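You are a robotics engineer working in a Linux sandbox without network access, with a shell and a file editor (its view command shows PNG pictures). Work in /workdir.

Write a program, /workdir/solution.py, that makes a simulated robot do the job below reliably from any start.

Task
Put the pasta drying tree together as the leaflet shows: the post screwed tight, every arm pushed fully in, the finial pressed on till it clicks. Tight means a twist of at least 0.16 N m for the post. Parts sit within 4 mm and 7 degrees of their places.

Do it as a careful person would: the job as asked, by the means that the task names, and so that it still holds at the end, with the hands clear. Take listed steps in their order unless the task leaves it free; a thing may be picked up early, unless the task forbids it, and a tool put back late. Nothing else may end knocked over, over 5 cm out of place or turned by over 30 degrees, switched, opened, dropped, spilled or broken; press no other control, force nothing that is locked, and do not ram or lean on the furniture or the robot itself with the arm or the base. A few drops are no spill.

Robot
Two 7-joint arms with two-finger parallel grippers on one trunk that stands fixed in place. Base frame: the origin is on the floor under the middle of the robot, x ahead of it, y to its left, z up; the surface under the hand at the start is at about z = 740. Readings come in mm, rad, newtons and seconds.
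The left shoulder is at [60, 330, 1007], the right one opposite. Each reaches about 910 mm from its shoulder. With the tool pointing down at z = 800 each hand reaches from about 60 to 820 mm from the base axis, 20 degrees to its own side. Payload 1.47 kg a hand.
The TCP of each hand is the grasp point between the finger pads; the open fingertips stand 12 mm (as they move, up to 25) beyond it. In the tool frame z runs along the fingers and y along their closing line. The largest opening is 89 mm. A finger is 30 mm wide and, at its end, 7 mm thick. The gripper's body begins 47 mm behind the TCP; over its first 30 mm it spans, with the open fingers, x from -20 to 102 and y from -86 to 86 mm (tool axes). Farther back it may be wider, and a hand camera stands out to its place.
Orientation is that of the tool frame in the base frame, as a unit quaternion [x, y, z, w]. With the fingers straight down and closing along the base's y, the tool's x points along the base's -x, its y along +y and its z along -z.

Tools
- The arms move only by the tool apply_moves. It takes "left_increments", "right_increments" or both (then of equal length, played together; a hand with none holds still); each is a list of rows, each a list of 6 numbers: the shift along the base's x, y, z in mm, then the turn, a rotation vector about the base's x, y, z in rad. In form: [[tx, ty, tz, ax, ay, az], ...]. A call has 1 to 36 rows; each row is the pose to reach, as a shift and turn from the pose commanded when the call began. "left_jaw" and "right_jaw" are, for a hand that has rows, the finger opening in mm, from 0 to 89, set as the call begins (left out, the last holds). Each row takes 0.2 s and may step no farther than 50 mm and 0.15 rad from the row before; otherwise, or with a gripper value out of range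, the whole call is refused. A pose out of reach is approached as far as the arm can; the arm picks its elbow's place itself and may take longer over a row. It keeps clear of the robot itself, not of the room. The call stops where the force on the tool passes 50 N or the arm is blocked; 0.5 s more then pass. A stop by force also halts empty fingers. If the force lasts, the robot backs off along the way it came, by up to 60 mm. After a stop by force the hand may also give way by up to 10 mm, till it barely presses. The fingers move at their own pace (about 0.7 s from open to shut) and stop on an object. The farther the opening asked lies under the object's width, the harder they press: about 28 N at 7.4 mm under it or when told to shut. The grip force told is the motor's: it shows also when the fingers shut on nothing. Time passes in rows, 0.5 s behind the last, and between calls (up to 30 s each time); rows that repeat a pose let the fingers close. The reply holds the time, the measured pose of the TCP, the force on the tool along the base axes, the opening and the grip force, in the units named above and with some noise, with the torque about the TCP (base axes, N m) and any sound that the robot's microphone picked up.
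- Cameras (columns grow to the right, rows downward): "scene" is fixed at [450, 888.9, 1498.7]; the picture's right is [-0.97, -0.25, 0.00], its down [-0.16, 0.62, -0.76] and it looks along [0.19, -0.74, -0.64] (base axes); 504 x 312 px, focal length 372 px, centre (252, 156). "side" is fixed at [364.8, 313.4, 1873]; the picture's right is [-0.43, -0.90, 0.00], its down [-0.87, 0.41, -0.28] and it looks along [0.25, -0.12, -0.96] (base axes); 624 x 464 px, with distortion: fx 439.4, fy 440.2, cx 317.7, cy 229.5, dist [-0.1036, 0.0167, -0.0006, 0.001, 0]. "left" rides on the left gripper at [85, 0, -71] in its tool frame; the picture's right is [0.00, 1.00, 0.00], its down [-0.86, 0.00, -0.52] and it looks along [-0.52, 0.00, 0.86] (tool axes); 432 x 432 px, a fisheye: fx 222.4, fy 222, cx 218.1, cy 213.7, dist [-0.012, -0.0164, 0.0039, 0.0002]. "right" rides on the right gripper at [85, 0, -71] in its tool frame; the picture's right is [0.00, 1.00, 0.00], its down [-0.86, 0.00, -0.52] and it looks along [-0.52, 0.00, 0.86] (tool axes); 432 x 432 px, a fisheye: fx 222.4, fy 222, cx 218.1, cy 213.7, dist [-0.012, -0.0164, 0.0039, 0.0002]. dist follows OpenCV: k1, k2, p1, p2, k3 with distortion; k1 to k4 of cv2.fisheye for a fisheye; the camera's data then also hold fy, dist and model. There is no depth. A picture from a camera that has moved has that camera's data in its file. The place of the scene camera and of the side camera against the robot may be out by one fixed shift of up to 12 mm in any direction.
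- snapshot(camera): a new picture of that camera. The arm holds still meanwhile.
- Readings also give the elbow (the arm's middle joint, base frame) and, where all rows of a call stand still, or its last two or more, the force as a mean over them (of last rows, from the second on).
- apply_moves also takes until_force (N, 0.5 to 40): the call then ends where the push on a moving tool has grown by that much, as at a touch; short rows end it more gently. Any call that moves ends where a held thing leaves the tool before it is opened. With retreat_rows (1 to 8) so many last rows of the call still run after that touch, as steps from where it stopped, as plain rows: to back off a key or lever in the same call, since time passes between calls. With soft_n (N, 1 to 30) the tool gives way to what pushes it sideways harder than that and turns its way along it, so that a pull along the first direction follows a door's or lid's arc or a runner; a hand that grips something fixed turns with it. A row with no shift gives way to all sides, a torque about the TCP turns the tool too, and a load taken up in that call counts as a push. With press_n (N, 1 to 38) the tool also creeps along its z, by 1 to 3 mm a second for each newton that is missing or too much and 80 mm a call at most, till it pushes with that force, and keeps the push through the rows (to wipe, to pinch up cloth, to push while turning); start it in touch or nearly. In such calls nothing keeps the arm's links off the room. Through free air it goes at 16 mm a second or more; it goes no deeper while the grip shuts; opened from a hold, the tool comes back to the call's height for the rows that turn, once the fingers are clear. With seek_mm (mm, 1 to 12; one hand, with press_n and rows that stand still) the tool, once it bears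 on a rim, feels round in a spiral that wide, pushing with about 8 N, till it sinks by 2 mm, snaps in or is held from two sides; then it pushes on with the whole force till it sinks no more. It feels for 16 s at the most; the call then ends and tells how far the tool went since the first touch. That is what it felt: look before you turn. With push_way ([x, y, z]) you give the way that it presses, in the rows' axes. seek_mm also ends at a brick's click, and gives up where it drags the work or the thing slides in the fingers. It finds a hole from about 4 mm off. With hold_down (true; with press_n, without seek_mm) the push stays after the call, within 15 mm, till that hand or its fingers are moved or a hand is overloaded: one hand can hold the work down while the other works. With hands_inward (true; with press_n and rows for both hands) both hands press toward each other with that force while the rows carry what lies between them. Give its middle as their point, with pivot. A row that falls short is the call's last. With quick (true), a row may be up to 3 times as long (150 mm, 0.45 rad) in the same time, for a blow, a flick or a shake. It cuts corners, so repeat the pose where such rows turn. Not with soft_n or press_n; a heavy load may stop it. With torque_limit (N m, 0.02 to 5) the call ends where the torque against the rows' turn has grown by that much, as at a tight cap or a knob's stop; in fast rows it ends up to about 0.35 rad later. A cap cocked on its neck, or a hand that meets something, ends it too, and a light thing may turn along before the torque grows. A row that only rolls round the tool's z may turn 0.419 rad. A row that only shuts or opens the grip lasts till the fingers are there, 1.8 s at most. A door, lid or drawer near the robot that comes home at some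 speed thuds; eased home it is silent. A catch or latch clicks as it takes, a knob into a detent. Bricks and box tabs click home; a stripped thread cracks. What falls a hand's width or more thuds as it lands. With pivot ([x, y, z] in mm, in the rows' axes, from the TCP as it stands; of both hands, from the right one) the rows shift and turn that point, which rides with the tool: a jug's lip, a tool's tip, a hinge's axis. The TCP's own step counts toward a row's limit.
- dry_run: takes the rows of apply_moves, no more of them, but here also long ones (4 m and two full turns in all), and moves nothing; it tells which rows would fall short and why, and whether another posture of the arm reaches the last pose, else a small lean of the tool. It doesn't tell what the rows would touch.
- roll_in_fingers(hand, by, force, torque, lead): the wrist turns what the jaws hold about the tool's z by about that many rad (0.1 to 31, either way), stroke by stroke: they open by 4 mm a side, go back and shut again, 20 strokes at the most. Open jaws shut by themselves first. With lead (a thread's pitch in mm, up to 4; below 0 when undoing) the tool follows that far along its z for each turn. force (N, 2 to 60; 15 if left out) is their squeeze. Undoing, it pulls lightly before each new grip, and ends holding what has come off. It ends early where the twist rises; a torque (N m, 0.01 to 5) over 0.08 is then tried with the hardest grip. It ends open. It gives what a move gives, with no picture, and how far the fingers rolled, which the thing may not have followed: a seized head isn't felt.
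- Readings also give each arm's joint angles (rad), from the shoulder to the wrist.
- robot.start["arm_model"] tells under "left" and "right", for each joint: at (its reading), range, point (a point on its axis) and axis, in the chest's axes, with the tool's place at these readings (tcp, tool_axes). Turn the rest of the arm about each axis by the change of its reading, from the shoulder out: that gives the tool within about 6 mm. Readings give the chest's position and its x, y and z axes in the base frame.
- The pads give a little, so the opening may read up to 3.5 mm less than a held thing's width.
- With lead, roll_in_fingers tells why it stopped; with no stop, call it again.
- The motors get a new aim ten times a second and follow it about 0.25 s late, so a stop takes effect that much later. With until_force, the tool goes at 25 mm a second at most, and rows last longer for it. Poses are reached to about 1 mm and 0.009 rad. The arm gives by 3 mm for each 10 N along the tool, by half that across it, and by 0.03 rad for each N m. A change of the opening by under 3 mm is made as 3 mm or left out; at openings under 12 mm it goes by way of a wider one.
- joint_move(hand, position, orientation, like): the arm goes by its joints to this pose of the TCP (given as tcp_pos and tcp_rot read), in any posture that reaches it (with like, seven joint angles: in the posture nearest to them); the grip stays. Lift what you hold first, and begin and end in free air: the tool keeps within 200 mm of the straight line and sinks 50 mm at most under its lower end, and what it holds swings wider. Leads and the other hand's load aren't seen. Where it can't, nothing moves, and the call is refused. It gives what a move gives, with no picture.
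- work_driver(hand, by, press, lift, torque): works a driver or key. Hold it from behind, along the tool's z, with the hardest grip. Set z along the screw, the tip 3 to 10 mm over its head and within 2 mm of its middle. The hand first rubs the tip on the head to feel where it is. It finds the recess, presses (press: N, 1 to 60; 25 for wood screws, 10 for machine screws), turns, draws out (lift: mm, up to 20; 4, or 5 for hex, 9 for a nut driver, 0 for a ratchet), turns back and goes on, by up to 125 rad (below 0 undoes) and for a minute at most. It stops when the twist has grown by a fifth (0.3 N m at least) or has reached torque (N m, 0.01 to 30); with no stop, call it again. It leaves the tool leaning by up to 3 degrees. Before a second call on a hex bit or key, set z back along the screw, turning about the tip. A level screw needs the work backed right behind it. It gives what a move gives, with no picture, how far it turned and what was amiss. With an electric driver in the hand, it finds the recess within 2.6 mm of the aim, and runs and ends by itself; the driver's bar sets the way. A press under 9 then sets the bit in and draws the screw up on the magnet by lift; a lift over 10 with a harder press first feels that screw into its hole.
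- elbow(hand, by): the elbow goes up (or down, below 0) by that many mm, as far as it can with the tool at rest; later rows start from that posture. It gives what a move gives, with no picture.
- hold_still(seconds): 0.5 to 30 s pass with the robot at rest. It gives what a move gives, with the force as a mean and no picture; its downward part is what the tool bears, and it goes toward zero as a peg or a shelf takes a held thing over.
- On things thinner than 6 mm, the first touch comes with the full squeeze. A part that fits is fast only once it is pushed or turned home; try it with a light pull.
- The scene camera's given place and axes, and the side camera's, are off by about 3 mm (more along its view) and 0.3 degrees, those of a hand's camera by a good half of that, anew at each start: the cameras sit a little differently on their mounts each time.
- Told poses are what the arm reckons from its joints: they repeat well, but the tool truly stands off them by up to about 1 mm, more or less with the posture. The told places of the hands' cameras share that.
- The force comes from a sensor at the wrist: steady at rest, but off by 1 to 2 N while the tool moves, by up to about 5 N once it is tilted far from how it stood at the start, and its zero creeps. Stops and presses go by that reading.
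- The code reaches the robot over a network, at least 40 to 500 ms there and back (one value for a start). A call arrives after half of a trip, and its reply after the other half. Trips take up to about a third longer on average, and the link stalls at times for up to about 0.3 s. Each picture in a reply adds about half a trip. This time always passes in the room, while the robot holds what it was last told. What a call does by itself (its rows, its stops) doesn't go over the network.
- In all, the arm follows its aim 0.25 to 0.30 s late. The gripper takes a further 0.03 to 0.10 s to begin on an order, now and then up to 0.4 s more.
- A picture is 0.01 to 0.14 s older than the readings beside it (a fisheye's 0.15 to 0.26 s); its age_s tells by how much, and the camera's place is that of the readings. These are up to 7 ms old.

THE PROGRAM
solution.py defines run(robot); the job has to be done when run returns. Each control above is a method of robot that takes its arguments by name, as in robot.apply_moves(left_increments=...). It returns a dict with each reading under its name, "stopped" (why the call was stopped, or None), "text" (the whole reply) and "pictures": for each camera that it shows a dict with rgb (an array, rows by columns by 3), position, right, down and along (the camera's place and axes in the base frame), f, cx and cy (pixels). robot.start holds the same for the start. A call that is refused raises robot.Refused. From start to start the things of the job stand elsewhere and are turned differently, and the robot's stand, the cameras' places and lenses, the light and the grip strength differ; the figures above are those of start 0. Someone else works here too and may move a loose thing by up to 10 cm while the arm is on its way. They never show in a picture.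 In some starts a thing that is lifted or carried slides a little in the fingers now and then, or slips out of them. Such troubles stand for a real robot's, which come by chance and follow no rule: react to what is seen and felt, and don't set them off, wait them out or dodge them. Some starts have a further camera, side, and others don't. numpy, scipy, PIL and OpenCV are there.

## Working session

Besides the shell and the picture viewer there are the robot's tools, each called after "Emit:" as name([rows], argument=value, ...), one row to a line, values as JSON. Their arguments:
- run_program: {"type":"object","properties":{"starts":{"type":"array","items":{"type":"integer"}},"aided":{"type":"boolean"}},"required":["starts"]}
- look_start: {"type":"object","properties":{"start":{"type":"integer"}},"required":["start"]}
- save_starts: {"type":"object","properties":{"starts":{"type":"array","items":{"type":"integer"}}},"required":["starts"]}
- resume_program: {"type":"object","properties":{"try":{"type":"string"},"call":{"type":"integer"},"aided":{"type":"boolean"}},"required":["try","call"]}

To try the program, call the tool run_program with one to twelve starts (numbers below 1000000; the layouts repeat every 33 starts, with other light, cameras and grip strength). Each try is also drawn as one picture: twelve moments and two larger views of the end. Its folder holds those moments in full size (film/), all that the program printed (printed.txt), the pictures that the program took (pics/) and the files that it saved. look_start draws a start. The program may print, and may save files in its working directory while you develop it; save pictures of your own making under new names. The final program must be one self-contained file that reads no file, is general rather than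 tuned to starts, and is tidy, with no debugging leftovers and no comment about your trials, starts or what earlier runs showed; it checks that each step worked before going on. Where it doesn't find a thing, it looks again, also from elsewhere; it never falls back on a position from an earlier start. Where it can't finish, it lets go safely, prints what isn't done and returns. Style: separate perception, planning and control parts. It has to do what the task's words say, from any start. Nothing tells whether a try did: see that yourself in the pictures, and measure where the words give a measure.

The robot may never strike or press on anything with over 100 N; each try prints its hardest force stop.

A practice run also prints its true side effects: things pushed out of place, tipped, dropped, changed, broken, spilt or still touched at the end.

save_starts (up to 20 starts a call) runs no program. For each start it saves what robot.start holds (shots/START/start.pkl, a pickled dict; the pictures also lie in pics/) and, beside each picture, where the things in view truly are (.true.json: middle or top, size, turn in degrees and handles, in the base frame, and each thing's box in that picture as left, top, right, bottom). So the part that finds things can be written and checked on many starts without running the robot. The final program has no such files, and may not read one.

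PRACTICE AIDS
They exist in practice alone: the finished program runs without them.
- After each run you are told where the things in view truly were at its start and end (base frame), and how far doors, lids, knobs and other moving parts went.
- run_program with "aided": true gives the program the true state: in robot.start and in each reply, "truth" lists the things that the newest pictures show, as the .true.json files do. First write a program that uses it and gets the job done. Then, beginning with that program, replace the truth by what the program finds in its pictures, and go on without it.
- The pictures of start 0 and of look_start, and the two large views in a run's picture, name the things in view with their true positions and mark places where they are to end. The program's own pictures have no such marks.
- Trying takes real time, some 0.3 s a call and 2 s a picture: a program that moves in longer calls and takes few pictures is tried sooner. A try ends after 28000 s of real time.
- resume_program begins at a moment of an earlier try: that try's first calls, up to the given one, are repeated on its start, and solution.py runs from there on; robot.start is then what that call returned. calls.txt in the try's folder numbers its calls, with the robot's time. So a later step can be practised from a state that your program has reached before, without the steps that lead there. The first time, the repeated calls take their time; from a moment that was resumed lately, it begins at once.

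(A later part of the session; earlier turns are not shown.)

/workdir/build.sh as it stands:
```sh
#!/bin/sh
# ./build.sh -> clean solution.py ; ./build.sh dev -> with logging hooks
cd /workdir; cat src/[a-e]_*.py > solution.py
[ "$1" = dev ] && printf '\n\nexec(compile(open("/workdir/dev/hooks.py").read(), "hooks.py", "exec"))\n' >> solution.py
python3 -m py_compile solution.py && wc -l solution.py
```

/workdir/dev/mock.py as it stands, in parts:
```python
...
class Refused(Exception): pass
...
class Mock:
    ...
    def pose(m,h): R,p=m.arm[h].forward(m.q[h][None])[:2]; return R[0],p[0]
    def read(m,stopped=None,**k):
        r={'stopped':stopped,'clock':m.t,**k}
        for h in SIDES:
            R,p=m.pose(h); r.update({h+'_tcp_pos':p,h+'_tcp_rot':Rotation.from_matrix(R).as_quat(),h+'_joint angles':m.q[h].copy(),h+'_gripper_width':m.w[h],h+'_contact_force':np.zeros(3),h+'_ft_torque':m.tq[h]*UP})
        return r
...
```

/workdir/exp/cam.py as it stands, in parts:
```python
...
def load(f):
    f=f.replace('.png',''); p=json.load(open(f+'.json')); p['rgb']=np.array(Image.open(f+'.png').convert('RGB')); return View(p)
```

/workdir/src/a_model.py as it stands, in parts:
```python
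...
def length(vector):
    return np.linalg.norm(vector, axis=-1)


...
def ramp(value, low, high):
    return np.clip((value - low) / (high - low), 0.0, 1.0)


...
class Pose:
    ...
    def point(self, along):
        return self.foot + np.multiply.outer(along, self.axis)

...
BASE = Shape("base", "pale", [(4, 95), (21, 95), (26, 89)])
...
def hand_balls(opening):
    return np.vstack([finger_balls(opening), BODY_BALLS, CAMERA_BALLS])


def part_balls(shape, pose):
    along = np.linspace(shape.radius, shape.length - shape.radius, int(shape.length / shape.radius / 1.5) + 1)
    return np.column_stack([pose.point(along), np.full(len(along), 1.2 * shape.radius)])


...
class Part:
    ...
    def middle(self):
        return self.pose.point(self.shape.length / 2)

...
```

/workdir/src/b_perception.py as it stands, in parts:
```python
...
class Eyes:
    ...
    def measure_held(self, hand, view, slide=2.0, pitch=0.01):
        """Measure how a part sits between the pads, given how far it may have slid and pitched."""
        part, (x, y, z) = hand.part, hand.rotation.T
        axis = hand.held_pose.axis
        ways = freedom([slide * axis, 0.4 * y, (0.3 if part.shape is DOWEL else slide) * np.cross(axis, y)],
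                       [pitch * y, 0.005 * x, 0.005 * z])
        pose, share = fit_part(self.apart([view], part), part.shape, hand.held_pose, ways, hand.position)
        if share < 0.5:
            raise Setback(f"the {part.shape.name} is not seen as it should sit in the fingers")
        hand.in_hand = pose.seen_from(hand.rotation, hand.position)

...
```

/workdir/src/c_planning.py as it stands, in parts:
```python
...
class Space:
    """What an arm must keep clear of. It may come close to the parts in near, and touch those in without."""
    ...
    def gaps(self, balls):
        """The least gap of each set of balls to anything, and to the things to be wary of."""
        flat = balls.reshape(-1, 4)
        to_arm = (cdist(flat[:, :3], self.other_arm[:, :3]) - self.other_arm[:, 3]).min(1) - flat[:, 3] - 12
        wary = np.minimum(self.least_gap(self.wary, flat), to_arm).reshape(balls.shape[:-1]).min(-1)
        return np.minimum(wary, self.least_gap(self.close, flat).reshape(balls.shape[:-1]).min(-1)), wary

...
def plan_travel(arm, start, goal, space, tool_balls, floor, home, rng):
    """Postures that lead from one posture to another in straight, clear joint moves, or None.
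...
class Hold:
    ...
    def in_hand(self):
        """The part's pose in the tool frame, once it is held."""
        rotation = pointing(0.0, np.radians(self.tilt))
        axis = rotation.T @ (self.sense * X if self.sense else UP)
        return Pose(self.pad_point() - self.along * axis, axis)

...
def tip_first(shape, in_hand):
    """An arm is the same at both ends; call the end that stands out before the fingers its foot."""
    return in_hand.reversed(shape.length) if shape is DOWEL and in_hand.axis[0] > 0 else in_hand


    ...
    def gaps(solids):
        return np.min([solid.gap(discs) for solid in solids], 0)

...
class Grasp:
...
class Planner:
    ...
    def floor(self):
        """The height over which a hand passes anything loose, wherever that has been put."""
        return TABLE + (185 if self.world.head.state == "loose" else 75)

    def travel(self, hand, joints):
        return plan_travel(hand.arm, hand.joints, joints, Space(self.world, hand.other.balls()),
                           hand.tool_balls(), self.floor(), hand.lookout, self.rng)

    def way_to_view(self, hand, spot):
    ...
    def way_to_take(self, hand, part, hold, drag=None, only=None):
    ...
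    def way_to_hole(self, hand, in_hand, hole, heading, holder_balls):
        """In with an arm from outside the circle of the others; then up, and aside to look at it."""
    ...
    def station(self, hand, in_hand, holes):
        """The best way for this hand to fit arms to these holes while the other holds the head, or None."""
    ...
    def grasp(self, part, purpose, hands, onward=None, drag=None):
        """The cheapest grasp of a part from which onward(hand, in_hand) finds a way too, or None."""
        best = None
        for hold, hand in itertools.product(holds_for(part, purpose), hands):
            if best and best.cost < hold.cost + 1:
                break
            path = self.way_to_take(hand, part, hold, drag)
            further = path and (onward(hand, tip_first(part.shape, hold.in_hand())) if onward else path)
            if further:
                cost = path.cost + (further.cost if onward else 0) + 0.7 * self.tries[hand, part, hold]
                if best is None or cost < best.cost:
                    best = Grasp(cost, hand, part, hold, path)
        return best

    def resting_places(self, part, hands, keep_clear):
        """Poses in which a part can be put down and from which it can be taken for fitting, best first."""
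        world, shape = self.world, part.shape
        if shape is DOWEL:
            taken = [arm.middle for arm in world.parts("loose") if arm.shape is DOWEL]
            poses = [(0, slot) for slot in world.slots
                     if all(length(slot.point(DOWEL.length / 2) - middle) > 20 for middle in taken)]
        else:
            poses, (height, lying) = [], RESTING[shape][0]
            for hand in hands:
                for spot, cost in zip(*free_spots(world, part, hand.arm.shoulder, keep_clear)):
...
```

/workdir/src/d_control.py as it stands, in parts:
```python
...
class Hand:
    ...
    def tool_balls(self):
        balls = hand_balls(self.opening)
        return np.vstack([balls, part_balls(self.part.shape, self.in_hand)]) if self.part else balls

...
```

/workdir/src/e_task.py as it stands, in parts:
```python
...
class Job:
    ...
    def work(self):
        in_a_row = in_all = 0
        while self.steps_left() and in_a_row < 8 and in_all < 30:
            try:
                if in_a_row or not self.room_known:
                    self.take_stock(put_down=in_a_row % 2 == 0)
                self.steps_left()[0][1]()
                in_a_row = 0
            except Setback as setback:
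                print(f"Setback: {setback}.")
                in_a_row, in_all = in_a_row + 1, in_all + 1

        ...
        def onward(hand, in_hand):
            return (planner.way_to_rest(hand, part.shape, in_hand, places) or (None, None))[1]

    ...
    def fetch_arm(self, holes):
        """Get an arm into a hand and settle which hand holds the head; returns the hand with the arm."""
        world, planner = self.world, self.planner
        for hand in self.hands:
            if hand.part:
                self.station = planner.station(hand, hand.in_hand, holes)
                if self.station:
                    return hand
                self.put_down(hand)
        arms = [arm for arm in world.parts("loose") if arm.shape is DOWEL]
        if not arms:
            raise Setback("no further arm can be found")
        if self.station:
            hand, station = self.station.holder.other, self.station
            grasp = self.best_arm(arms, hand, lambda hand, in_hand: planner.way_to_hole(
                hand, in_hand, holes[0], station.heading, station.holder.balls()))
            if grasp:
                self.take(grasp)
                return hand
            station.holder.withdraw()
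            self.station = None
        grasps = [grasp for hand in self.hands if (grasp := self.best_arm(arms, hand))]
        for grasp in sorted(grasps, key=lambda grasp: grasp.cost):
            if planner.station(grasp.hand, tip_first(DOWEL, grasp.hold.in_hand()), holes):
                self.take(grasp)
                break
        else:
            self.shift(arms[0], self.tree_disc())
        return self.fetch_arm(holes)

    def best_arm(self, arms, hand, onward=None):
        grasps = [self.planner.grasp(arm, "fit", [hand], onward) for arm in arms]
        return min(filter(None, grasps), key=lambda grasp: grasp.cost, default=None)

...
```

```bash
cd /workdir/dev; python3 - <<'E'
f='/workdir/src/c_planning.py'; s=open(f).read()
s=s.replace('''            path = self.way_to_take(hand, part, hold, drag)
            further = path and (onward(hand, tip_first(part.shape, hold.in_hand())) if onward else path)
            if further:
                cost = path.cost + (further.cost if onward else 0) + 0.7 * self.tries[hand, part, hold]
                if best is None or cost < best.cost:
                    best = Grasp(cost, hand, part, hold, path)
        return best
''','''            path = self.way_to_take(hand, part, hold, drag)
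            further = path and (onward(hand, tip_first(part.shape, hold.in_hand())) if onward else path)
            if further:
                across = ramp(part.middle[1] * np.sign(hand.arm.shoulder[1]), 50, -250)
                cost = path.cost + (further.cost if onward else 0) + 2 * across + 0.7 * self.tries[hand, part, hold]
                if (best is None or cost < best.cost) and self.leads_out(hand, part, hold, path):
                    best = Grasp(cost, hand, part, hold, path)
        return best

    def leads_out(self, hand, part, hold, path):
        """Whether the arm gets from the start of this path to its lookout with the part in the hand."""
        balls = hand_balls(hold.opening)
        if part.shape is not BASE:
            balls = np.vstack([balls, part_balls(part.shape, hold.in_hand())])
        space = self.space(hand, without=[part])
        return (space.gaps(hand.arm.balls(path.first[None], balls))[0] > 5
                and plan_travel(hand.arm, path.first, hand.lookout, space, balls, self.floor(), hand.lookout, self.rng))
''')
s=s.replace('''        return plan_travel(hand.arm, hand.joints, joints, Space(self.world, hand.other.balls()),
                           hand.tool_balls(), self.floor(), hand.lookout, self.rng)
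''','''        space = Space(self.world, hand.other.balls())
        for _ in range(4):
            if route := plan_travel(hand.arm, hand.joints, joints, space, hand.tool_balls(), self.floor(),
                                    hand.lookout, self.rng):
                return route
        return None
''')
open(f,'w').write(s)
f='/workdir/src/e_task.py'; s=open(f).read()
s=s.replace('''            grasp = self.best_arm(arms, hand, lambda hand, in_hand: planner.way_to_hole(
                hand, in_hand, holes[0], station.heading, station.holder.balls()))''','''            own = [arm for arm in arms if arm.middle[1] * np.sign(hand.arm.shoulder[1]) > 0]
            grasp = self.best_arm(own, hand, lambda hand, in_hand: planner.way_to_hole(
                hand, in_hand, holes[0], station.heading, station.holder.balls()))''')
open(f,'w').write(s)
E
cat > hooks.py <<'E'
# dev hooks: log, record, replay.  /workdir/dev/resume.json = {"try":..., "call":...} replays that try's replies first
import pickle as _pk, json as _js, os as _os, time as _tm, traceback as _tb, functools as _ft
np.set_printoptions(precision=1, suppress=True, linewidth=220)
_T={}; _N=[0]; _clock=[0]
def _L(*a): print(f'[{_N[0]} {_clock[0]:.0f}]',*a,flush=True)
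class _Rec:
    def __init__(s,robot,replay=None,upto=None):
        s.r=robot; s.old=[]; s.f=open('rec.pkl','wb') if robot else None
        s.Refused=robot.Refused if robot else type('Refused',(Exception,),{})
        if replay:
            with open(f'/workdir/runs/{replay}/rec.pkl','rb') as f:
                try:
                    while True: s.old.append(_pk.load(f))
                except EOFError: pass
            s.start=s.old.pop(0)
            if upto is not None: s.old=[o for o in s.old if o[3]<=upto]
        else: s.start=robot.start
        if s.f: _pk.dump(s.start,s.f)
        s.note(s.start)
    def note(s,r):
        _clock[0]=r.get('clock',_clock[0])
        if r.get('truth'): _T['all']=r['truth']
    def __getattr__(s,name):
        def call(**k):
            if s.old:
                n0,k0,r,_N[0]=s.old.pop(0)
                if n0!=name: raise SystemExit(f'replay diverged at {_N[0]}: {n0} vs {name}')
            elif s.r is None: raise SystemExit('replay ended')
            else:
                try: r=getattr(s.r,name)(**k); _N[0]+=1
                except s.Refused as e: r=str(e)
            if s.f: _pk.dump((name,k,r,_N[0]),s.f); s.f.flush()
            if isinstance(r,str): _L('REFUSED',name,r,{a:np.array(b) for a,b in k.items() if 'incr' not in a}); raise s.Refused(r)
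            s.note(r)
            h=k.get('hand') or k.get('camera') or ('left' if 'left_increments' in k else 'right')
            if name=='snapshot': _L('  snap',h); _T['pic']=r['pictures'][h]
            else: _L(' ',h[0].upper(),'J' if name=='joint_move' else len(k[h+'_increments']),np.array(r[h+'_tcp_pos']),'F',np.array(r[h+'_contact_force']),'Tz',r[h+'_ft_torque'][2],'w',r[h+'_gripper_width'],*[f'{a[:6]}={b}' for a,b in k.items() if a in('until_force','press_n','seek_mm','torque_limit')],'STOP '+r['stopped'][:70] if r['stopped'] else '','HEARD '+str(r['heard']) if r.get('heard') else '',
                *(['Jerr',np.abs(np.array(r[h+'_joint angles'])-k['like']).max().round(2)] if name=='joint_move' else []))
            return r
        return call
_NAME={'base':'round tree base','post':'post','head':'drilled head','finial':'ball finial','arm':'dowel arm'}
def _err(shape,pose):
    c=pose.point(19 if shape is BASE else shape.length/2); C=[np.array(t['centre']) for t in _T.get('all',[]) if t['name']==_NAME[shape.name]]
    return '' if not C else 'ERR '+str(min((c-x for x in C),key=length))
def _wrap(owner,name,after):
    f=owner[name] if isinstance(owner,dict) else getattr(owner,name)
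    def g(*a,**k):
        r=f(*a,**k); after(r,*a,**k); return r
    owner.__setitem__(name,g) if isinstance(owner,dict) else setattr(owner,name,staticmethod(g) if isinstance(owner.__dict__[name],staticmethod) else g)
_quiet=[0]
def _fp(r,views,shape,pose,ways,pivot=None):
    if _T.get('show'): _T['show'](_N[0],views,shape,pose,r)
    if not _quiet[0]: _L('    fit',shape.name,'share %.2f'%r[1],'moved',r[0].foot-pose.foot,'turn %.1f'%np.degrees(length(r[0].axis-pose.axis)),'at',r[0].foot,_err(shape,r[0]))
_wrap(globals(),'fit_part',_fp)
_find=find_parts
def find_parts(views,shape,spots,height,lying,count=1):
    _quiet[0]+=1; r=_find(views,shape,spots,height,lying,count); _quiet[0]-=1
    _L('    find',shape.name,round(height),*[f'| {s:.2f} {p.point(shape.length/2)[:2]} {_err(shape,p)}' for s,p in r]); return r
_wrap(globals(),'fit_hole',lambda r,v,p,k,h:_L('    hole',k,'turn %.1f rise %.1f share %.2f'%(np.degrees(r[0]-h),r[1],r[2])))
_wrap(globals(),'find_hole_pattern',lambda r,*a:_L('    pattern %.0f margin %.2f'%(np.degrees(r[0]),r[1]),[t['yaw']+180 for t in _T.get('all',[]) if 'head' in t['name']]))
_wrap(globals(),'find_mount_error',lambda r,*a:_L('    mount',r[0],'%.2f'%r[1]))
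_wrap(globals(),'find_table_edges',lambda r,*a:_L('    edges',np.array(r)))
_wrap(globals(),'find_leaflet',lambda r,*a:_L('    leaflet',r))
_wrap(globals(),'find_arm_pattern',lambda r,v,w:_L('    armpattern %.0f was %.0f'%(np.degrees(r[0]),np.degrees(w.hole_heading)%360),r[1]))
_wrap(globals(),'plan_site',lambda r,w,s:_L('site',w.base.pose.foot,'->',r[0],[p.shape.name for p in r[1]],r[2]))
_wrap(Eyes,'protrusion',lambda r,s,v,a:_L('    protrusion',a.hole,r and round(r,1)))
_wrap(Eyes,'score',lambda r,s,v,p:r<0.7 and _L('    score',p.shape.name,'%.2f'%r))
_wrap(Job,'push_in',lambda r,h,*a:_L('    short %.1f'%r,h.part.shape.name))
def _before(owner,name,say):
    f=getattr(owner,name)
    def g(*a,**k): _L(*say(*a,**k)); return f(*a,**k)
    setattr(owner,name,g)
_before(Job,'close_on',lambda s,g,drag=None:('GRASP',g.hand.side,g.part.shape.name,g.part.middle,'tilt',g.hold.tilt,'drop',g.hold.drop,'sense',g.hold.sense,'cost %.1f'%g.cost))
for _n in('take_stock','stand_post','screw_post','fit_head','fit_arm','fit_finial','finish','tighten','shift'): _before(Job,_n,lambda s,*a,_n=_n,**k:('==',_n))
_run=run
def run(robot):
    cfg=_js.load(open('/workdir/dev/resume.json')) if 'arm_model' not in robot.start else {}
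    _run(_Rec(robot,cfg.get('try'),cfg.get('call')))
E
cd ..; ./build.sh dev; cd dev; export OMP_NUM_THREADS=1; (timeout 560 python3 mock.py 0 4 6 12 14 16 18 20 22 24 26 28 30 32 > /tmp/ma.txt 2>&1 &  timeout 560 python3 mock.py 1 3 7 9 11 17 19 21 23 25 27 29 31 > /tmp/mb.txt 2>&1; wait); cat /tmp/ma.txt /tmp/mb.txt | sed 's/Setback: //g; s/is not seen as it should sit in the fingers/INHAND/g' | cut -c1-330
```

```text
2139 solution.py
0 OK sim 512s calls 305 pics 51 cpu 23s grips 11 {} []
4 OK sim 485s calls 295 pics 48 cpu 27s grips 11 {} []
6 OK sim 559s calls 334 pics 53 cpu 34s grips 12 {} []
12 OK sim 539s calls 320 pics 53 cpu 30s grips 11 {} ['the arm INHAND.']
14 OK sim 584s calls 350 pics 65 cpu 31s grips 12 {} ['the arm INHAND.', 'the finial INHAND.']
16 FAIL sim 25s calls 13 pics 20 cpu 33s grips 0 {} ['the post is out of reach.', 'Not done: the post is not on the base; the post is not screwed tight; the head is not on the post; only 0 of 8 arms are in; the finial is not pressed on.']
18 OK sim 562s calls 322 pics 56 cpu 25s grips 11 {} ['the arm INHAND.']
20 OK sim 506s calls 301 pics 48 cpu 26s grips 11 {} []
22 OK sim 547s calls 324 pics 56 cpu 27s grips 11 {} ['the arm INHAND.']
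24 OK sim 497s calls 297 pics 48 cpu 24s grips 11 {} []
26 OK sim 518s calls 312 pics 51 cpu 21s grips 11 {} []
28 OK sim 520s calls 313 pics 53 cpu 25s grips 11 {} ['the arm INHAND.']
30 OK sim 531s calls 309 pics 55 cpu 21s grips 11 {} ['the finial INHAND.']
32 OK sim 546s calls 326 pics 53 cpu 33s grips 12 {} []
1 FAIL sim 641s calls 357 pics 82 cpu 82s grips 11 {} ['the base is not where it was.', 'the next hole is not where it should be.', 'the right arm has no clear way.', 'While clearing up: the right arm has no clear way.', 'Not done: only 7 of 8 arms are in; the finial is not pressed on.']
3 OK sim 546s calls 324 pics 53 cpu 33s grips 12 {} []
7 OK sim 523s calls 313 pics 51 cpu 27s grips 11 {} []
9 OK sim 480s calls 295 pics 48 cpu 27s grips 11 {} []
11 OK sim 573s calls 341 pics 60 cpu 29s grips 13 {} ['the base is not where it was.']
17 OK sim 576s calls 343 pics 62 cpu 32s grips 12 {} ['the arm INHAND.', 'the finial INHAND.']
19 OK sim 581s calls 352 pics 68 cpu 28s grips 13 {} ['the base is not where it was.', 'the finial INHAND.']
21 OK sim 605s calls 353 pics 56 cpu 29s grips 13 {} []
23 OK sim 534s calls 320 pics 50 cpu 26s grips 12 {} []
25 OK sim 644s calls 382 pics 69 cpu 27s grips 13 {} ['the next hole is not where it should be.']
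27 OK sim 543s calls 326 pics 56 cpu 25s grips 11 {} ['the arm INHAND.']
29 FAIL sim 25s calls 11 pics 19 cpu 17s grips 0 {} ['the post is out of reach.', 'Not done: the post is not on the base; the post is not screwed tight; the head is not on the post; only 0 of 8 arms are in; the finial is not pressed on.']
31 OK sim 561s calls 336 pics 59 cpu 24s grips 12 {} ['the next hole is not where it should be.']
```

Emit:
run_program(starts=[0,5,9,15], aided=true)

```text
start 0: the program ran to its end; ended at 219 s after 140 calls; force stops 0; side effects: none; picture: runs/019_start0/film.png
truly, at the start (base frame, mm): round tree base middle [611.0, 12.0, 759.0], turned -77.0 degrees; drilled head middle [788.0, 53.0, 826.0], turned 27.0 degrees; dowel arm middle [459.0, 317.0, 760.0], turned -67.0 degrees; dowel arm middle [556.0, -287.0, 760.0], turned -78.0 degrees; dowel arm middle [499.0, 335.0, 760.0], turned -67.0 degrees; dowel arm middle [599.0, -278.0, 760.0], turned -78.0 degrees; dowel arm middle [540.0, 352.0, 760.0], turned -67.0 degrees; dowel arm middle [642.0, -268.0, 760.0], turned -78.0 degrees; dowel arm middle [580.0, 370.0, 760.0], turned -67.0 degrees; dowel arm middle [685.0, -259.0, 760.0], turned -78.0 degrees; post middle [744.0, 199.0, 761.0], turned 23.0 degrees; ball finial middle [474.0, -299.0, 758.0], turned 175.0 degrees; dowel rest middle [620.0, -273.0, 750.0], turned -78.0 degrees; dowel rest middle [519.0, 343.0, 750.0], turned -67.0 degrees
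truly, at the end (base frame, mm): round tree base middle [540.0, 0.0, 759.0], turned -78.0 degrees; drilled head middle [788.0, 53.0, 826.0], turned 27.0 degrees; dowel arm middle [459.0, 317.0, 760.0], turned -67.0 degrees; dowel arm middle [556.0, -287.0, 760.0], turned -78.0 degrees; dowel arm middle [499.0, 335.0, 760.0], turned -67.0 degrees; dowel arm middle [599.0, -278.0, 760.0], turned -78.0 degrees; dowel arm middle [540.0, 352.0, 760.0], turned -67.0 degrees; dowel arm middle [642.0, -268.0, 760.0], turned -78.0 degrees; dowel arm middle [580.0, 370.0, 760.0], turned -67.0 degrees; dowel arm middle [685.0, -259.0, 760.0], turned -78.0 degrees; post middle [722.0, 218.0, 761.0], turned 80.0 degrees; ball finial middle [474.0, -299.0, 758.0], turned 175.0 degrees; dowel rest middle [519.0, 343.0, 750.0], turned -67.0 degrees
3.5 740. ] ERR [1.6 3.5 0. ]
[122 192]   L 7 [548.1  15.  868.2] F [ 0.1 -0.5 -1.1] Tz -0.05 w 35.1  
[123 192]   snap left
[123 192]     fit post share 0.99 moved [-0.4 -0.1  0.7] turn 0.1 at [540.9   3.3 806.4] ERR [-0.1 -0.1 22.4]
[123 192]     fit base share 0.61 moved [-1.6 -3.1  0. ] turn 0.0 at [540.    0.4 740. ] ERR [0.  0.4 0. ]
[123 192]     find base 753 | 1.26 [540.1   0.4] ERR [0.1 0.4 0. ]
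[124 193]   L 3 [549.4  11.  855.8] F [-2.5  2.7 20.8] Tz -0.11 w 35.1  
Setback: the left hand was held up (out of reach).
[124 193] == take_stock
[125 195]   L 7 [545.4  13.7 976.6] F [-0.4 -0.3 -1.3] Tz 0.01 w 35.1  
[126 198]   L J [ 353.8  290.8 1145.7] F [-0.4 -0.1 -0.8] Tz 0.01 w 35.1   Jerr 0.02
[127 198]   snap left
[128 198]   snap right
[128 198]     score arm 0.66
[128 198] == stand_post
[128 198] site [540.1   0.4 740. ] -> [540.1   0.4 740. ] [] True
[129 202]   L J [547.8  12.1 986.9] F [-0.3 -0.2 -1.4] Tz 0.01 w 35.1   Jerr 0.01
[130 202]   snap left
[130 202]     fit base share 0.76 moved [1.9 3.5 0. ] turn 0.0 at [542.    3.9 740. ] ERR [2.  3.9 0. ]
[131 204]   L 7 [548.5  16.3 867.5] F [ 0.2 -0.1 -1.3] Tz -0.03 w 35.1  
[132 204]   snap left
[132 204]     fit post share 0.72 moved [-0.4 -0.7  7.6] turn 0.0 at [540.9   3.7 813.4] ERR [-0.1  0.6 24.4]
[132 204]     fit base share 0.58 moved [-1.3 -3.5  0. ] turn 0.0 at [540.7   0.4 740. ] ERR [0.7 0.4 0. ]
[132 204]     find base 753 | 1.23 [540.7   0.4] ERR [0.7 0.4 0. ]
[133 206]   L 3 [549.7  11.5 849.5] F [-5.   3.  22.1] Tz -0.09 w 35.1  
Setback: the left hand was held up (out of reach).
[133 206] == finish
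[134 208]   L 8 [546.7  13.5 973.8] F [ 0.1 -0.4 -1.4] Tz -0.06 w 35.1  
While clearing up: the left hand was held up (out of reach).
[135 210]   L J [638.1 135.3 966.9] F [-0.6 -0.2 -1. ] Tz 0.03 w 35.1   Jerr 0.01
[136 212]   L J [712.6 217.4 939.6] F [ 0.  -0.2 -1. ] Tz 0.03 w 35.1   Jerr 0.04
[137 213]   L 8 [713.7 218.1 825.9] F [ 0.   0.1 -0.1] Tz 0.0 w 0.0 STOP stopped in row 6 (left hand): the held thing left the tool; the comman HEARD thud
While clearing up: the post slipped out of the fingers.
[138 215]   L 1 [713.6 218.1 825.5] F [-0.2  0.  -0.1] Tz 0.01 w 54.0  
[139 217]   L 7 [712.4 217.6 940.2] F [-0.4  0.2  0.1] Tz -0.01 w 54.0  
[140 219]   L J [ 353.6  290.4 1145.4] F [-0.5  0.2  0.2] Tz 0.0 w 54.0   Jerr 0.02
Not done: the post is not on the base; the post is not screwed tight; the head is not on the post; only 0 of 8 arms are in; the finial is not pressed on.

start 5: the program ran to its end; ended at 785 s after 536 calls; force stops 0; side effects: none; picture: runs/019_start5/film.png
truly, at the start (base frame, mm): round tree base middle [619.0, -8.0, 759.0], turned -158.0 degrees; drilled head middle [419.0, -27.0, 826.0], turned -170.0 degrees; dowel arm middle [436.0, 342.0, 760.0], turned -106.0 degrees; dowel arm middle [515.0, -317.0, 760.0], turned -108.0 degrees; dowel arm middle [479.0, 329.0, 760.0], turned -106.0 degrees; dowel arm middle [557.0, -331.0, 760.0], turned -108.0 degrees; dowel arm middle [521.0, 317.0, 760.0], turned -106.0 degrees; dowel arm middle [599.0, -345.0, 760.0], turned -108.0 degrees; dowel arm middle [563.0, 305.0, 760.0], turned -106.0 degrees; dowel arm middle [641.0, -359.0, 760.0], turned -108.0 degrees; post middle [419.0, 105.0, 761.0], turned -96.0 degrees; ball finial middle [715.0, -186.0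, 758.0], turned -139.0 degrees; dowel rest middle [500.0, 323.0, 750.0], turned -106.0 degrees; dowel rest middle [578.0, -338.0, 750.0], turned -108.0 degrees
truly, at the end (base frame, mm): round tree base middle [553.0, -9.0, 759.0], turned -113.0 degrees; drilled head middle [553.0, -8.0, 962.0], turned -164.0 degrees; dowel arm middle [588.0, 54.0, 958.0], turned -119.0 degrees; dowel arm middle [616.0, -42.0, 990.0], turned -28.0 degrees; dowel arm middle [573.0, -77.0, 942.0], turned 106.0 degrees; dowel arm middle [531.0, 59.0, 1006.0], turned 108.0 degrees; dowel arm middle [623.0, 11.0, 909.0], turned 16.0 degrees; dowel arm middle [520.0, -72.0, 1022.0], turned -117.0 degrees; dowel arm middle [490.0, 26.0, 926.0], turned -29.0 degrees; dowel arm middle [485.0, -29.0, 974.0], turned -163.0 degrees; post middle [553.0, -9.0, 833.0], turned 115.0 degrees; ball finial middle [553.0, -8.0, 1056.0], turned 161.0 degrees; dowel rest middle [500.0, 323.0, 750.0], turned -106.0 degrees
.3 1077.5] ERR [-0.2  0.7  1.5]
Setback: the finial is not seen as it should sit in the fingers.
[514 757] == take_stock
[515 758]   R 2 [ 554.3   -8.  1109.5] F [0.2 0.1 0.1] Tz -0.02 w 31.2  
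[516 761]   R J [ 353.8 -290.5 1144.5] F [0.3 0.1 0.6] Tz -0.03 w 31.2   Jerr 0.01
[517 761]   snap left
[518 761]   snap right
[518 761]     armpattern 16 was 18 [0.2 0.3 0.3 0.4 0.4 0.1 0.2 0.5]
[518 761] == fit_finial
[519 764]   R J [ 553.6  -10.3 1108.1] F [ 0.4  0.3 -0.3] Tz -0.01 w 31.2   Jerr 0.02
[520 764]   snap right
[520 764]     fit base share 1.00 moved [0.8 1.6 0. ] turn 0.0 at [554.   -8.5 740. ] ERR [1.  0.5 0. ]
[521 765]   R 2 [ 554.    -8.7 1111.6] F [0.3 0.2 0. ] Tz -0.02 w 31.2  
[522 765]   snap right
[522 765]     fit finial share 0.50 moved [-0.7 -0.1  1.1] turn 0.0 at [ 553.5   -8.7 1078.9] ERR [-0.5 -0.7  0.9]
[522 765]     fit head share 0.79 moved [-0.1  0.2  0. ] turn 0.0 at [553.9  -8.4 876. ] ERR [ 0.9 -0.4  0. ]
[523 766]   R 3 [ 554.3   -8.7 1084.9] F [0.1 0.1 0.2] Tz -0.02 w 31.2  
[524 768]   R 12 [ 553.9   -8.8 1079.7] F [0.  0.1 0.2] Tz -0.02 w 31.2 until_=4 STOP stopped in row 6 (right hand): the force on the tool changed by as muc 
[524 768]     short 9.0 finial
[525 769]   R 1 [ 554.4   -8.1 1088.1] F [ 0.3  0.3 -0.1] Tz -0.03 w 31.2  
[526 770]   R 2 [ 554.1   -8.3 1109.4] F [0.5 0.3 0.1] Tz -0.03 w 31.2  
[527 770]   snap right
[527 770]     fit finial share 0.54 moved [ 0.5  0.2 -0.4] turn 0.0 at [ 554.2   -8.5 1076.2] ERR [ 0.1 -0.4  1.2]
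[527 770]     fit head share 0.74 moved [-0.  -0.1  0. ] turn 0.0 at [553.9  -8.5 876. ] ERR [ 0.9 -0.5  0. ]
[528 771]   R 3 [ 553.8   -8.9 1084.5] F [0.4 0.3 0.1] Tz -0.03 w 31.2  
[529 772]   R 2 [ 554.3   -7.7 1085.1] F [0.3 0.1 0. ] Tz -0.02 w 31.2  
[530 774]   R 2 [ 553.8   -8.9 1085.1] F [0.4 0.1 0.1] Tz -0.02 w 31.2  
[531 776]   R 12 [ 553.7   -8.6 1073.4] F [0.1 0.  1.2] Tz -0.02 w 31.2 until_=4 STOP stopped in row 11 (right hand): the force on the tool changed by as mu 
[531 776]     short 2.2 finial
[532 778]   R 5 [ 553.8   -8.6 1073. ] F [-0.8 -0.2  9.3] Tz -0.02 w 31.2 press_=10  
[533 780]   R 5 [ 554.    -8.3 1072.1] F [-1.6 -0.9 13.1] Tz -0.02 w 31.2 press_=14  HEARD snap
[534 781]   R 1 [ 553.9   -8.4 1072.1] F [0.2 0.1 0.3] Tz -0.01 w 50.0  
[535 782]   R 4 [ 553.9   -8.4 1108.5] F [ 0.1 -0.1  0.1] Tz -0.03 w 50.0  
The finial has clicked.
[535 782] == finish
[536 785]   R J [ 353.6 -290.8 1144.7] F [0.  0.  0.7] Tz -0.02 w 50.0   Jerr 0.01
The tree is put together.

start 9: the program ran to its end; ended at 1017 s after 665 calls; force stops 0; side effects: none; picture: runs/019_start9/film.png
truly, at the start (base frame, mm): round tree base middle [477.0, 82.0, 759.0], turned 5.0 degrees; drilled head middle [624.0, 48.0, 826.0], turned -98.0 degrees; dowel arm middle [383.0, 376.0, 760.0], turned -121.0 degrees; dowel arm middle [345.0, -265.0, 760.0], turned -99.0 degrees; dowel arm middle [421.0, 353.0, 760.0], turned -121.0 degrees; dowel arm middle [389.0, -272.0, 760.0], turned -99.0 degrees; dowel arm middle [458.0, 330.0, 760.0], turned -121.0 degrees; dowel arm middle [432.0, -279.0, 760.0], turned -99.0 degrees; dowel arm middle [496.0, 307.0, 760.0], turned -121.0 degrees; dowel arm middle [476.0, -285.0, 760.0], turned -99.0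 degrees; post middle [567.0, -106.0, 761.0], turned -145.0 degrees; ball finial middle [431.0, -89.0, 758.0], turned -113.0 degrees; dowel rest middle [411.0, -275.0, 750.0], turned -99.0 degrees; dowel rest middle [439.0, 341.0, 750.0], turned -121.0 degrees; leaflet middle [773.0, 326.0, 873.0], turned -85.0 degrees
truly, at the end (base frame, mm): round tree base middle [479.0, 83.0, 759.0], turned -117.0 degrees; drilled head middle [479.0, 83.0, 962.0], turned -136.0 degrees; dowel arm middle [407.0, 83.0, 926.0], turned 0.0 degrees; dowel arm middle [479.0, 12.0, 1022.0], turned -90.0 degrees; dowel arm middle [531.0, 134.0, 909.0], turned -135.0 degrees; dowel arm middle [428.0, 33.0, 974.0], turned 45.0 degrees; dowel arm middle [529.0, 32.0, 942.0], turned -45.0 degrees; dowel arm middle [429.0, 133.0, 1006.0], turned 135.0 degrees; dowel arm middle [479.0, 155.0, 957.0], turned -90.0 degrees; dowel arm middle [550.0, 82.0, 990.0], turned -1.0 degrees; post middle [479.0, 83.0, 833.0], turned 166.0 degrees; ball finial middle [479.0, 83.0, 1056.0], turned -99.0 degrees; dowel rest middle [411.0, -275.0, 750.0], turned -99.0 degrees; dowel rest middle [442.0, 340.0, 750.0], turned -122.0 degrees
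00 moved [-0.3 -1.3  0. ] turn 0.0 at [478.4  83.1 740. ] ERR [-0.6  0.1  0. ]
[647 995]   R 2 [ 477.3   78.8 1113.1] F [-0.3  0.5 -0.8] Tz -0.02 w 31.3  
[648 995]   snap right
[648 995]     fit finial share 0.58 moved [ 0.  -1.6  1.7] turn 0.0 at [ 477.5   81.7 1077.2] ERR [ 0.4 -0.3  1.2]
[648 995]     fit head share 0.88 moved [0.3 0.6 0. ] turn 0.0 at [478.7  83.7 876. ] ERR [-0.3  0.7  0. ]
[649 996]   R 3 [ 479.3   80.2 1087.6] F [-0.3  0.6 -0.7] Tz 0.0 w 31.3  
[650 998]   R 2 [ 478.6   80.9 1088.2] F [-0.2  0.5 -0.8] Tz -0.01 w 31.3  
[651 999]   R 12 [ 479.1   81.  1083.9] F [-0.3  0.5 -0.6] Tz -0.01 w 31.3 until_=4 STOP stopped in row 6 (right hand): the force on the tool changed by as muc 
[651 999]     short 10.0 finial
[652 1000]   R 1 [ 478.9   81.1 1091.7] F [-0.3  0.4 -1.1] Tz -0.02 w 31.3  
[653 1001]   R 2 [ 478.1   80.6 1112.2] F [-0.4  0.3 -0.9] Tz -0.02 w 31.3  
[654 1001]   snap right
[654 1001]     fit finial share 0.57 moved [-0.  -0.   0.5] turn 0.0 at [ 477.8   83.3 1076.8] ERR [-0.  -0.7  1.8]
[654 1001]     fit head share 0.83 moved [0.2 0.  0. ] turn 0.0 at [479.   83.7 876. ] ERR [-0.   0.7  0. ]
[655 1003]   R 3 [ 479.    81.1 1087.5] F [-0.3  0.6 -0.4] Tz -0.02 w 31.3  
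[656 1004]   R 12 [ 479.5   81.4 1084.2] F [-0.4  0.5 -0.1] Tz -0.01 w 31.3 until_=4 STOP stopped in row 6 (right hand): the force on the tool changed by as muc 
[656 1004]     short 10.8 finial
[657 1005]   R 1 [ 479.4   81.2 1091.8] F [-0.3  0.4 -1.4] Tz -0.02 w 31.3  
[658 1006]   R 2 [ 479.    81.1 1112.3] F [-0.4  0.7 -0.7] Tz -0.02 w 31.3  
[659 1006]   snap right
[659 1006]     fit finial share 0.54 moved [-0.   0.6  0.5] turn 0.0 at [ 479.    84.5 1077.5] ERR [-0.   0.5  2.5]
[659 1006]     fit head share 0.81 moved [-0.2  0.   0. ] turn 0.0 at [478.7  83.7 876. ] ERR [-0.3  0.7  0. ]
[660 1008]   R 3 [ 478.8   80.2 1087. ] F [-0.2  0.5 -0.7] Tz -0.01 w 31.3  
[661 1010]   R 12 [ 478.9   80.1 1076.7] F [-0.3  0.4  0. ] Tz -0.02 w 31.3 until_=4 STOP stopped in row 10 (right hand): the force on the tool changed by as mu 
[661 1010]     short 3.9 finial
[662 1012]   R 5 [ 479.3   80.4 1075.5] F [-2.  -0.8  9.4] Tz 0.0 w 31.3 press_=10  HEARD snap
[663 1013]   R 1 [ 479.2   80.2 1075.4] F [-0.2  0.6 -0.7] Tz -0.01 w 49.9  
[664 1014]   R 3 [ 478.4   74.5 1111.7] F [-0.1  0.4 -0.8] Tz -0.03 w 49.9  
The finial has clicked.
[664 1014] == finish
[665 1017]   R J [ 353.7 -290.6 1145. ] F [-0.4  0.2 -0.7] Tz -0.05 w 49.9   Jerr 0.01
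The tree is put together.

start 15: the program ran to its end; ended at 988 s after 613 calls; force stops 0; side effects: none; picture: runs/019_start15/film.png
truly, at the start (base frame, mm): round tree base middle [654.0, -35.0, 759.0], turned -128.0 degrees; drilled head middle [846.0, -134.0, 826.0], turned -64.0 degrees; dowel arm middle [619.0, 356.0, 760.0], turned -103.0 degrees; dowel arm middle [631.0, -276.0, 760.0], turned -104.0 degrees; dowel arm middle [662.0, 346.0, 760.0], turned -103.0 degrees; dowel arm middle [673.0, -286.0, 760.0], turned -104.0 degrees; dowel arm middle [705.0, 335.0, 760.0], turned -103.0 degrees; dowel arm middle [716.0, -297.0, 760.0], turned -104.0 degrees; dowel arm middle [748.0, 325.0, 760.0], turned -103.0 degrees; dowel arm middle [759.0, -307.0, 760.0], turned -104.0 degrees; post middle [676.0, 185.0, 761.0], turned -8.0 degrees; ball finial middle [519.0, -209.0, 758.0], turned -114.0 degrees; dowel rest middle [683.0, 341.0, 750.0], turned -103.0 degrees; dowel rest middle [695.0, -292.0, 750.0], turned -104.0 degrees
truly, at the end (base frame, mm): round tree base middle [542.0, -2.0, 759.0], turned -83.0 degrees; drilled head middle [542.0, -2.0, 962.0], turned 116.0 degrees; dowel arm middle [570.0, 276.0, 746.0], turned -96.0 degrees; dowel arm middle [574.0, -67.0, 910.0], turned -63.0 degrees; dowel arm middle [647.0, 277.0, 759.0], turned -99.0 degrees; dowel arm middle [565.0, 65.0, 926.0], turned 71.0 degrees; dowel arm middle [704.0, 333.0, 760.0], turned 78.0 degrees; dowel arm middle [478.0, -34.0, 942.0], turned -154.0 degrees; dowel arm middle [747.0, 326.0, 760.0], turned -102.0 degrees; dowel arm middle [609.0, -25.0, 958.0], turned -19.0 degrees; post middle [542.0, -2.0, 833.0], turned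 -61.0 degrees; ball finial middle [519.0, -209.0, 758.0], turned -114.0 degrees
 3 [475.8 131.  992.2] F [ 0.5  0.7 -0.2] Tz -0.1 w 11.5  
[593 954]   snap left
[593 954]     fit head share 0.93 moved [-0.1 -0.   0. ] turn 0.0 at [541.3  -3.4 876. ] ERR [-0.7 -0.4  0. ]
[593 954]     fit arm share 0.52 moved [-0.1 -0.   0.1] turn 0.1 at [523.3  30.6 974.4] ERR [-0.7 -0.5  3.7]
[593 954]     hole 4 turn -0.1 rise 1.8 share 1.00
[594 956]   L 2 [482.8 119.9 993.2] F [ 0.3  0.6 -0.3] Tz -0.08 w 11.5  
[595 957]   L 2 [482.6 119.7 993.1] F [ 0.3  0.5 -0.3] Tz -0.06 w 11.5  
[596 958]   L 2 [481.9 119.4 992.1] F [ 0.3  0.8 -0.1] Tz -0.07 w 11.5  
[597 960]   L 10 [484.8 115.5 992.6] F [-0.1  1.8  0.2] Tz -0.08 w 11.5 until_=5 STOP stopped in row 8 (left hand): the force on the tool changed by as much 
[597 960]     short 29.6 arm
[598 961]   L 3 [475.6 131.1 992.6] F [ 0.8  0.7 -0.4] Tz -0.12 w 11.5  
[599 961]   snap left
[599 961]     fit head share 0.94 moved [-0.1 -0.1  0. ] turn 0.0 at [541.1  -3.5 876. ] ERR [-1.9 -0.5  0. ]
[599 961]     fit arm share 0.52 moved [-0. -0.  0.] turn 0.0 at [522.7  31.  975. ] ERR [-1.2 -0.   3.1]
[599 961]     hole 4 turn -0.2 rise 2.0 share 1.00
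[600 963]   L 2 [483.9 119.1 992.5] F [ 0.3  0.7 -0.4] Tz -0.08 w 11.5  
[601 964]   L 2 [482.8 118.6 994. ] F [ 0.4  0.7 -0.1] Tz -0.09 w 11.5  
[602 965]   L 2 [482.4 119.6 992.6] F [ 0.4  0.6 -0.2] Tz -0.08 w 11.5  
[603 968]   L 10 [485.3 115.5 992.5] F [-0.4  1.8 -0.3] Tz -0.1 w 11.5 until_=5 STOP stopped in row 9 (left hand): the force on the tool changed by as much 
[603 968]     short 29.8 arm
Setback: the arm does not go into its hole.
[603 968] == finish
[604 970]   L 9 [411.3 274.5 992.5] F [ 0.4  0.6 -0.3] Tz -0.09 w 11.5  
[605 973]   L J [706.8 364.1 831.3] F [ 0.4  0.5 -0.2] Tz -0.07 w 11.5   Jerr 0.02
[606 974]   L 3 [706.3 363.9 806. ] F [ 0.5  0.6 -0.3] Tz -0.08 w 11.5  
[607 977]   L 17 [706.6 364.3 781.7] F [0.6 0.4 1. ] Tz -0.04 w 11.5 until_=3 STOP stopped in row 8 (left hand): the force on the tool changed by as much 
[608 978]   L 1 [706.6 364.3 781.7] F [ 0.5  0.3 -0.1] Tz -0.08 w 29.7  
[609 979]   L 3 [701.8 380.1 815.6] F [ 0.4  0.5 -0.1] Tz -0.08 w 29.7  
[610 983]   L J [ 353.5  290.5 1144.6] F [0.3 0.5 0. ] Tz 0.01 w 29.7   Jerr 0.01
[611 984]   R 1 [ 543.9   -5.  1042.6] F [ 0.   1.  -0.2] Tz -0.01 w 60.0  
[612 985]   R 3 [ 542.7   -3.3 1083.6] F [ 0.1  1.3 -0.1] Tz -0.01 w 60.0  
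[613 988]   R J [ 354.2 -290.7 1145.5] F [0.2 0.6 0.5] Tz -0.06 w 60.0   Jerr 0.01
Not done: only 4 of 8 arms are in; the finial is not pressed on.
```

```bash
cd /workdir; for s in 0 5 9 15; do echo "-- $s"; grep -h "^Setback" runs/019_start$s/printed.txt | sort | uniq -c; done; sed 's/  */ /g' runs/019_start0/printed.txt | cut -c1-150 | sed -n 1,62p
```

```text
-- 0
      8 Setback: the left hand was held up (out of reach).
-- 5
      1 Setback: the arm is not seen as it should sit in the fingers.
      1 Setback: the finial does not go onto its pin.
      2 Setback: the finial is not seen as it should sit in the fingers.
-- 9
      7 Setback: the arm is not seen as it should sit in the fingers.
-- 15
      4 Setback: the arm does not go into its hole.
      1 Setback: the arm has to be taken in another way.
      1 Setback: the arm is not seen as it should sit in the fingers.
      2 Setback: the arm slipped out of the fingers.
      1 Setback: the post is not where it was.
[0 0] == take_stock
[1 4] L J [ 353.6 290.3 1145.4] F [-0.6 -0.3 -0.2] Tz 0.01 w 88.7 Jerr 0.01
[2 8] R J [ 353.8 -290.2 1144.9] F [-1.2 0. 0.2] Tz 0.0 w 88.7 Jerr 0.0
[3 8] snap left
[3 8] mount [ 0.2 -1.1 1.9] 0.61
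[4 8] snap right
[4 8] mount [ 0.3 -2.2 -1.5] 0.86
[4 8] edges [ 390. 1104. 0.]
[4 8] leaflet (array([838., 402., 740.]), np.float64(0.008726646259971648))
[4 8] find base 753 | 1.96 [612. 14.4] ERR [1. 2.4 0. ]
[4 8] find head 826 | 1.86 [789. 55.7] ERR [1. 2.7 0. ]
[4 8] find post 761 | 1.49 [724. 196.4] ERR [-20. -2.6 0. ]
[4 8] find arm 760 | 1.97 [ 600.7 -275.7] ERR [1.7 2.3 0. ] | 1.97 [ 557.7 -285.1] ERR [1.7 1.9 0. ] | 1.97 [ 686.5 -257. ] ERR [1.5 2. 0. ] | 1.97 [ 
[4 8] find finial 758 | 1.76 [ 475.9 -297.1] ERR [1.9 1.9 0. ]
[4 8] == stand_post
[4 8] site [612. 14.4 740. ] -> [540. 0. 740.] [] True
[4 8] GRASP left base [612. 14.4 753. ] tilt 0 drop 7.5 sense 0 cost 0.5
[5 13] L J [611.9 14.1 950.8] F [ 0. 0.1 -0.2] Tz 0.0 w 88.7 Jerr 0.02
[6 15] L 1 [612.3 14.5 949.9] F [ 0.1 0.2 -0.2] Tz 0.0 w 30.0 
[7 15] snap left
[7 15] fit base share 1.00 moved [ 1.9 -1.5 0. ] turn 0.0 at [613.9 12.9 740. ] ERR [2.9 0.9 0. ]
[8 17] L 6 [613.8 13.1 842.7] F [ 0.1 -0.2 0.1] Tz 0.0 w 30.0 
[9 17] snap left
[9 17] fit base share 0.98 moved [-0.5 -0.3 0. ] turn 0.0 at [613.4 12.6 740. ] ERR [2.4 0.6 0. ]
[10 19] L 2 [613.4 12.9 843.6] F [ 0. 0. -0.1] Tz 0.01 w 30.0 
[11 20] L 2 [613.8 11.8 843.6] F [-0.3 -0.1 -0.2] Tz 0.0 w 30.0 
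[12 21] L 2 [612.4 12.7 843.8] F [-0.1 0. 0. ] Tz 0.0 w 30.0 
[13 24] L 12 [613.9 12.5 792.7] F [ 0. -0.1 0. ] Tz 0.0 w 30.0 until_=5 
[14 25] L 2 [613.7 13.6 793.6] F [-0.1 -0.1 -0.1] Tz 0.0 w 30.0 
[15 26] L 2 [612.7 11.8 792.4] F [ 0.1 0. -0.2] Tz 0.0 w 30.0 
[16 27] L 2 [613.9 12. 793.8] F [ 0. 0. -0.1] Tz -0.01 w 30.0 
[17 28] L 1 [613. 12.4 793.3] F [-0.7 -1.5 0. ] Tz 0.0 w 7.6 
[18 32] L 9 [539.8 0.2 793.8] F [-0.1 -0.1 -0.2] Tz -0.01 w 7.6 
[19 34] L 1 [540.2 -0.1 793.1] F [-0.3 0.1 -0.1] Tz 0.01 w 26.0 
[20 36] L 9 [539. 2.4 950.9] F [ 0.2 0. -0.4] Tz 0.0 w 26.0 
[21 36] snap left
[21 36] fit base share 1.00 moved [2.5 0.2 0. ] turn 0.0 at [542.7 0.7 740. ] ERR [2.7 0.7 0. ]
[21 36] site [542.7 0.7 740. ] -> [542.7 0.7 740. ] [] True
[21 36] GRASP left post [724. 196.4 761. ] tilt 45 drop 15 sense -1 cost 0.9
[22 39] L J [657. 180.9 952.2] F [-0.1 0.1 0. ] Tz -0.01 w 26.0 Jerr 0.02
[23 40] L 1 [656.8 181.6 952.8] F [-0.1 0. -0.1] Tz 0.0 w 61.9 
[24 40] snap left
[24 40] fit post share 0.75 moved [-1.4 -0.6 0. ] turn 0.0 at [788. 210.5 761. ] ERR [-21.4 -3.2 0. ]
[24 40] fit post share 0.60 moved [15.2 3. 0. ] turn 0.1 at [673.8 184.7 761. ] ERR [-4.8 0.5 0. ]
[25 43] L 8 [708.1 192. 823.5] F [-0.3 0. -0.1] Tz 0.0 w 61.9 
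[26 43] snap left
[26 43] fit post share 0.81 moved [-0.7 -0.4 0. ] turn 0.1 at [787.3 210.1 761. ] ERR [-22.1 -3.7 0. ]
[26 43] fit post share 0.52 moved [13.8 2.5 0. ] turn 0.3 at [671.1 183.5 761. ] ERR [-7.6 -0.5 0. ]
[27 44] L 2 [706.5 192.4 823.7] F [-0.2 0. -0.1] Tz 0.01 w 61.9 
[28 45] L 2 [706.9 191.5 823.5] F [-0.3 -0.1 -0.2] Tz 0.01 w 61.9 
[29 46] L 2 [707.8 192.2 823.8] F [-0.5 -0.1 0. ] Tz 0.0 w 61.9 
[30 49] L 12 [727.1 196.7 774.3] F [-0.3 0.1 -0.1] Tz -0.01 w 61.9 until_=5 
[31 50] L 2 [726.7 195.8 773.7] F [-0.3 -0.2 0. ] Tz 0.01 w 61.9 
[32 52] L 2 [727.5 197. 773.7] F [-0.4 0.1 -0.1] Tz -0.02 w 61.9 
[33 53] L 2 [727.3 196.7 773.6] F [-0.3 0. 0.1] Tz 0.0 w 61.9 
[34 54] L 1 [726.9 196. 773.9] F [-0.2 0.2 -0.1] Tz -0.01 w 35.9 
[35 55] L 2 [727. 196.4 791.6] F [-0.2 0.1 -1. ] Tz 0.0 w 35.9 
[36 58] L 9 [656.6 181.4 952.6] F [-0.2 0.1 -1. ] Tz -0.01 w 35.9 
[37 59] L J [ 653.1 200.9 1013.4] F [ 0.2 -0.3 -0.7] Tz 0.02 w 35.9 Jerr 0.04
[38 61] L J [594.9 132.4 956.9] F [ 0. -0.2 -0.6] Tz 0.01 w 35.9 Jerr 0.01
[39 62] L J [545.8 12.7 987.6] F [-0.1 -0.7 -1. ] Tz 0.0 w 35.9 Jerr 0.02
[40 62] snap left
```

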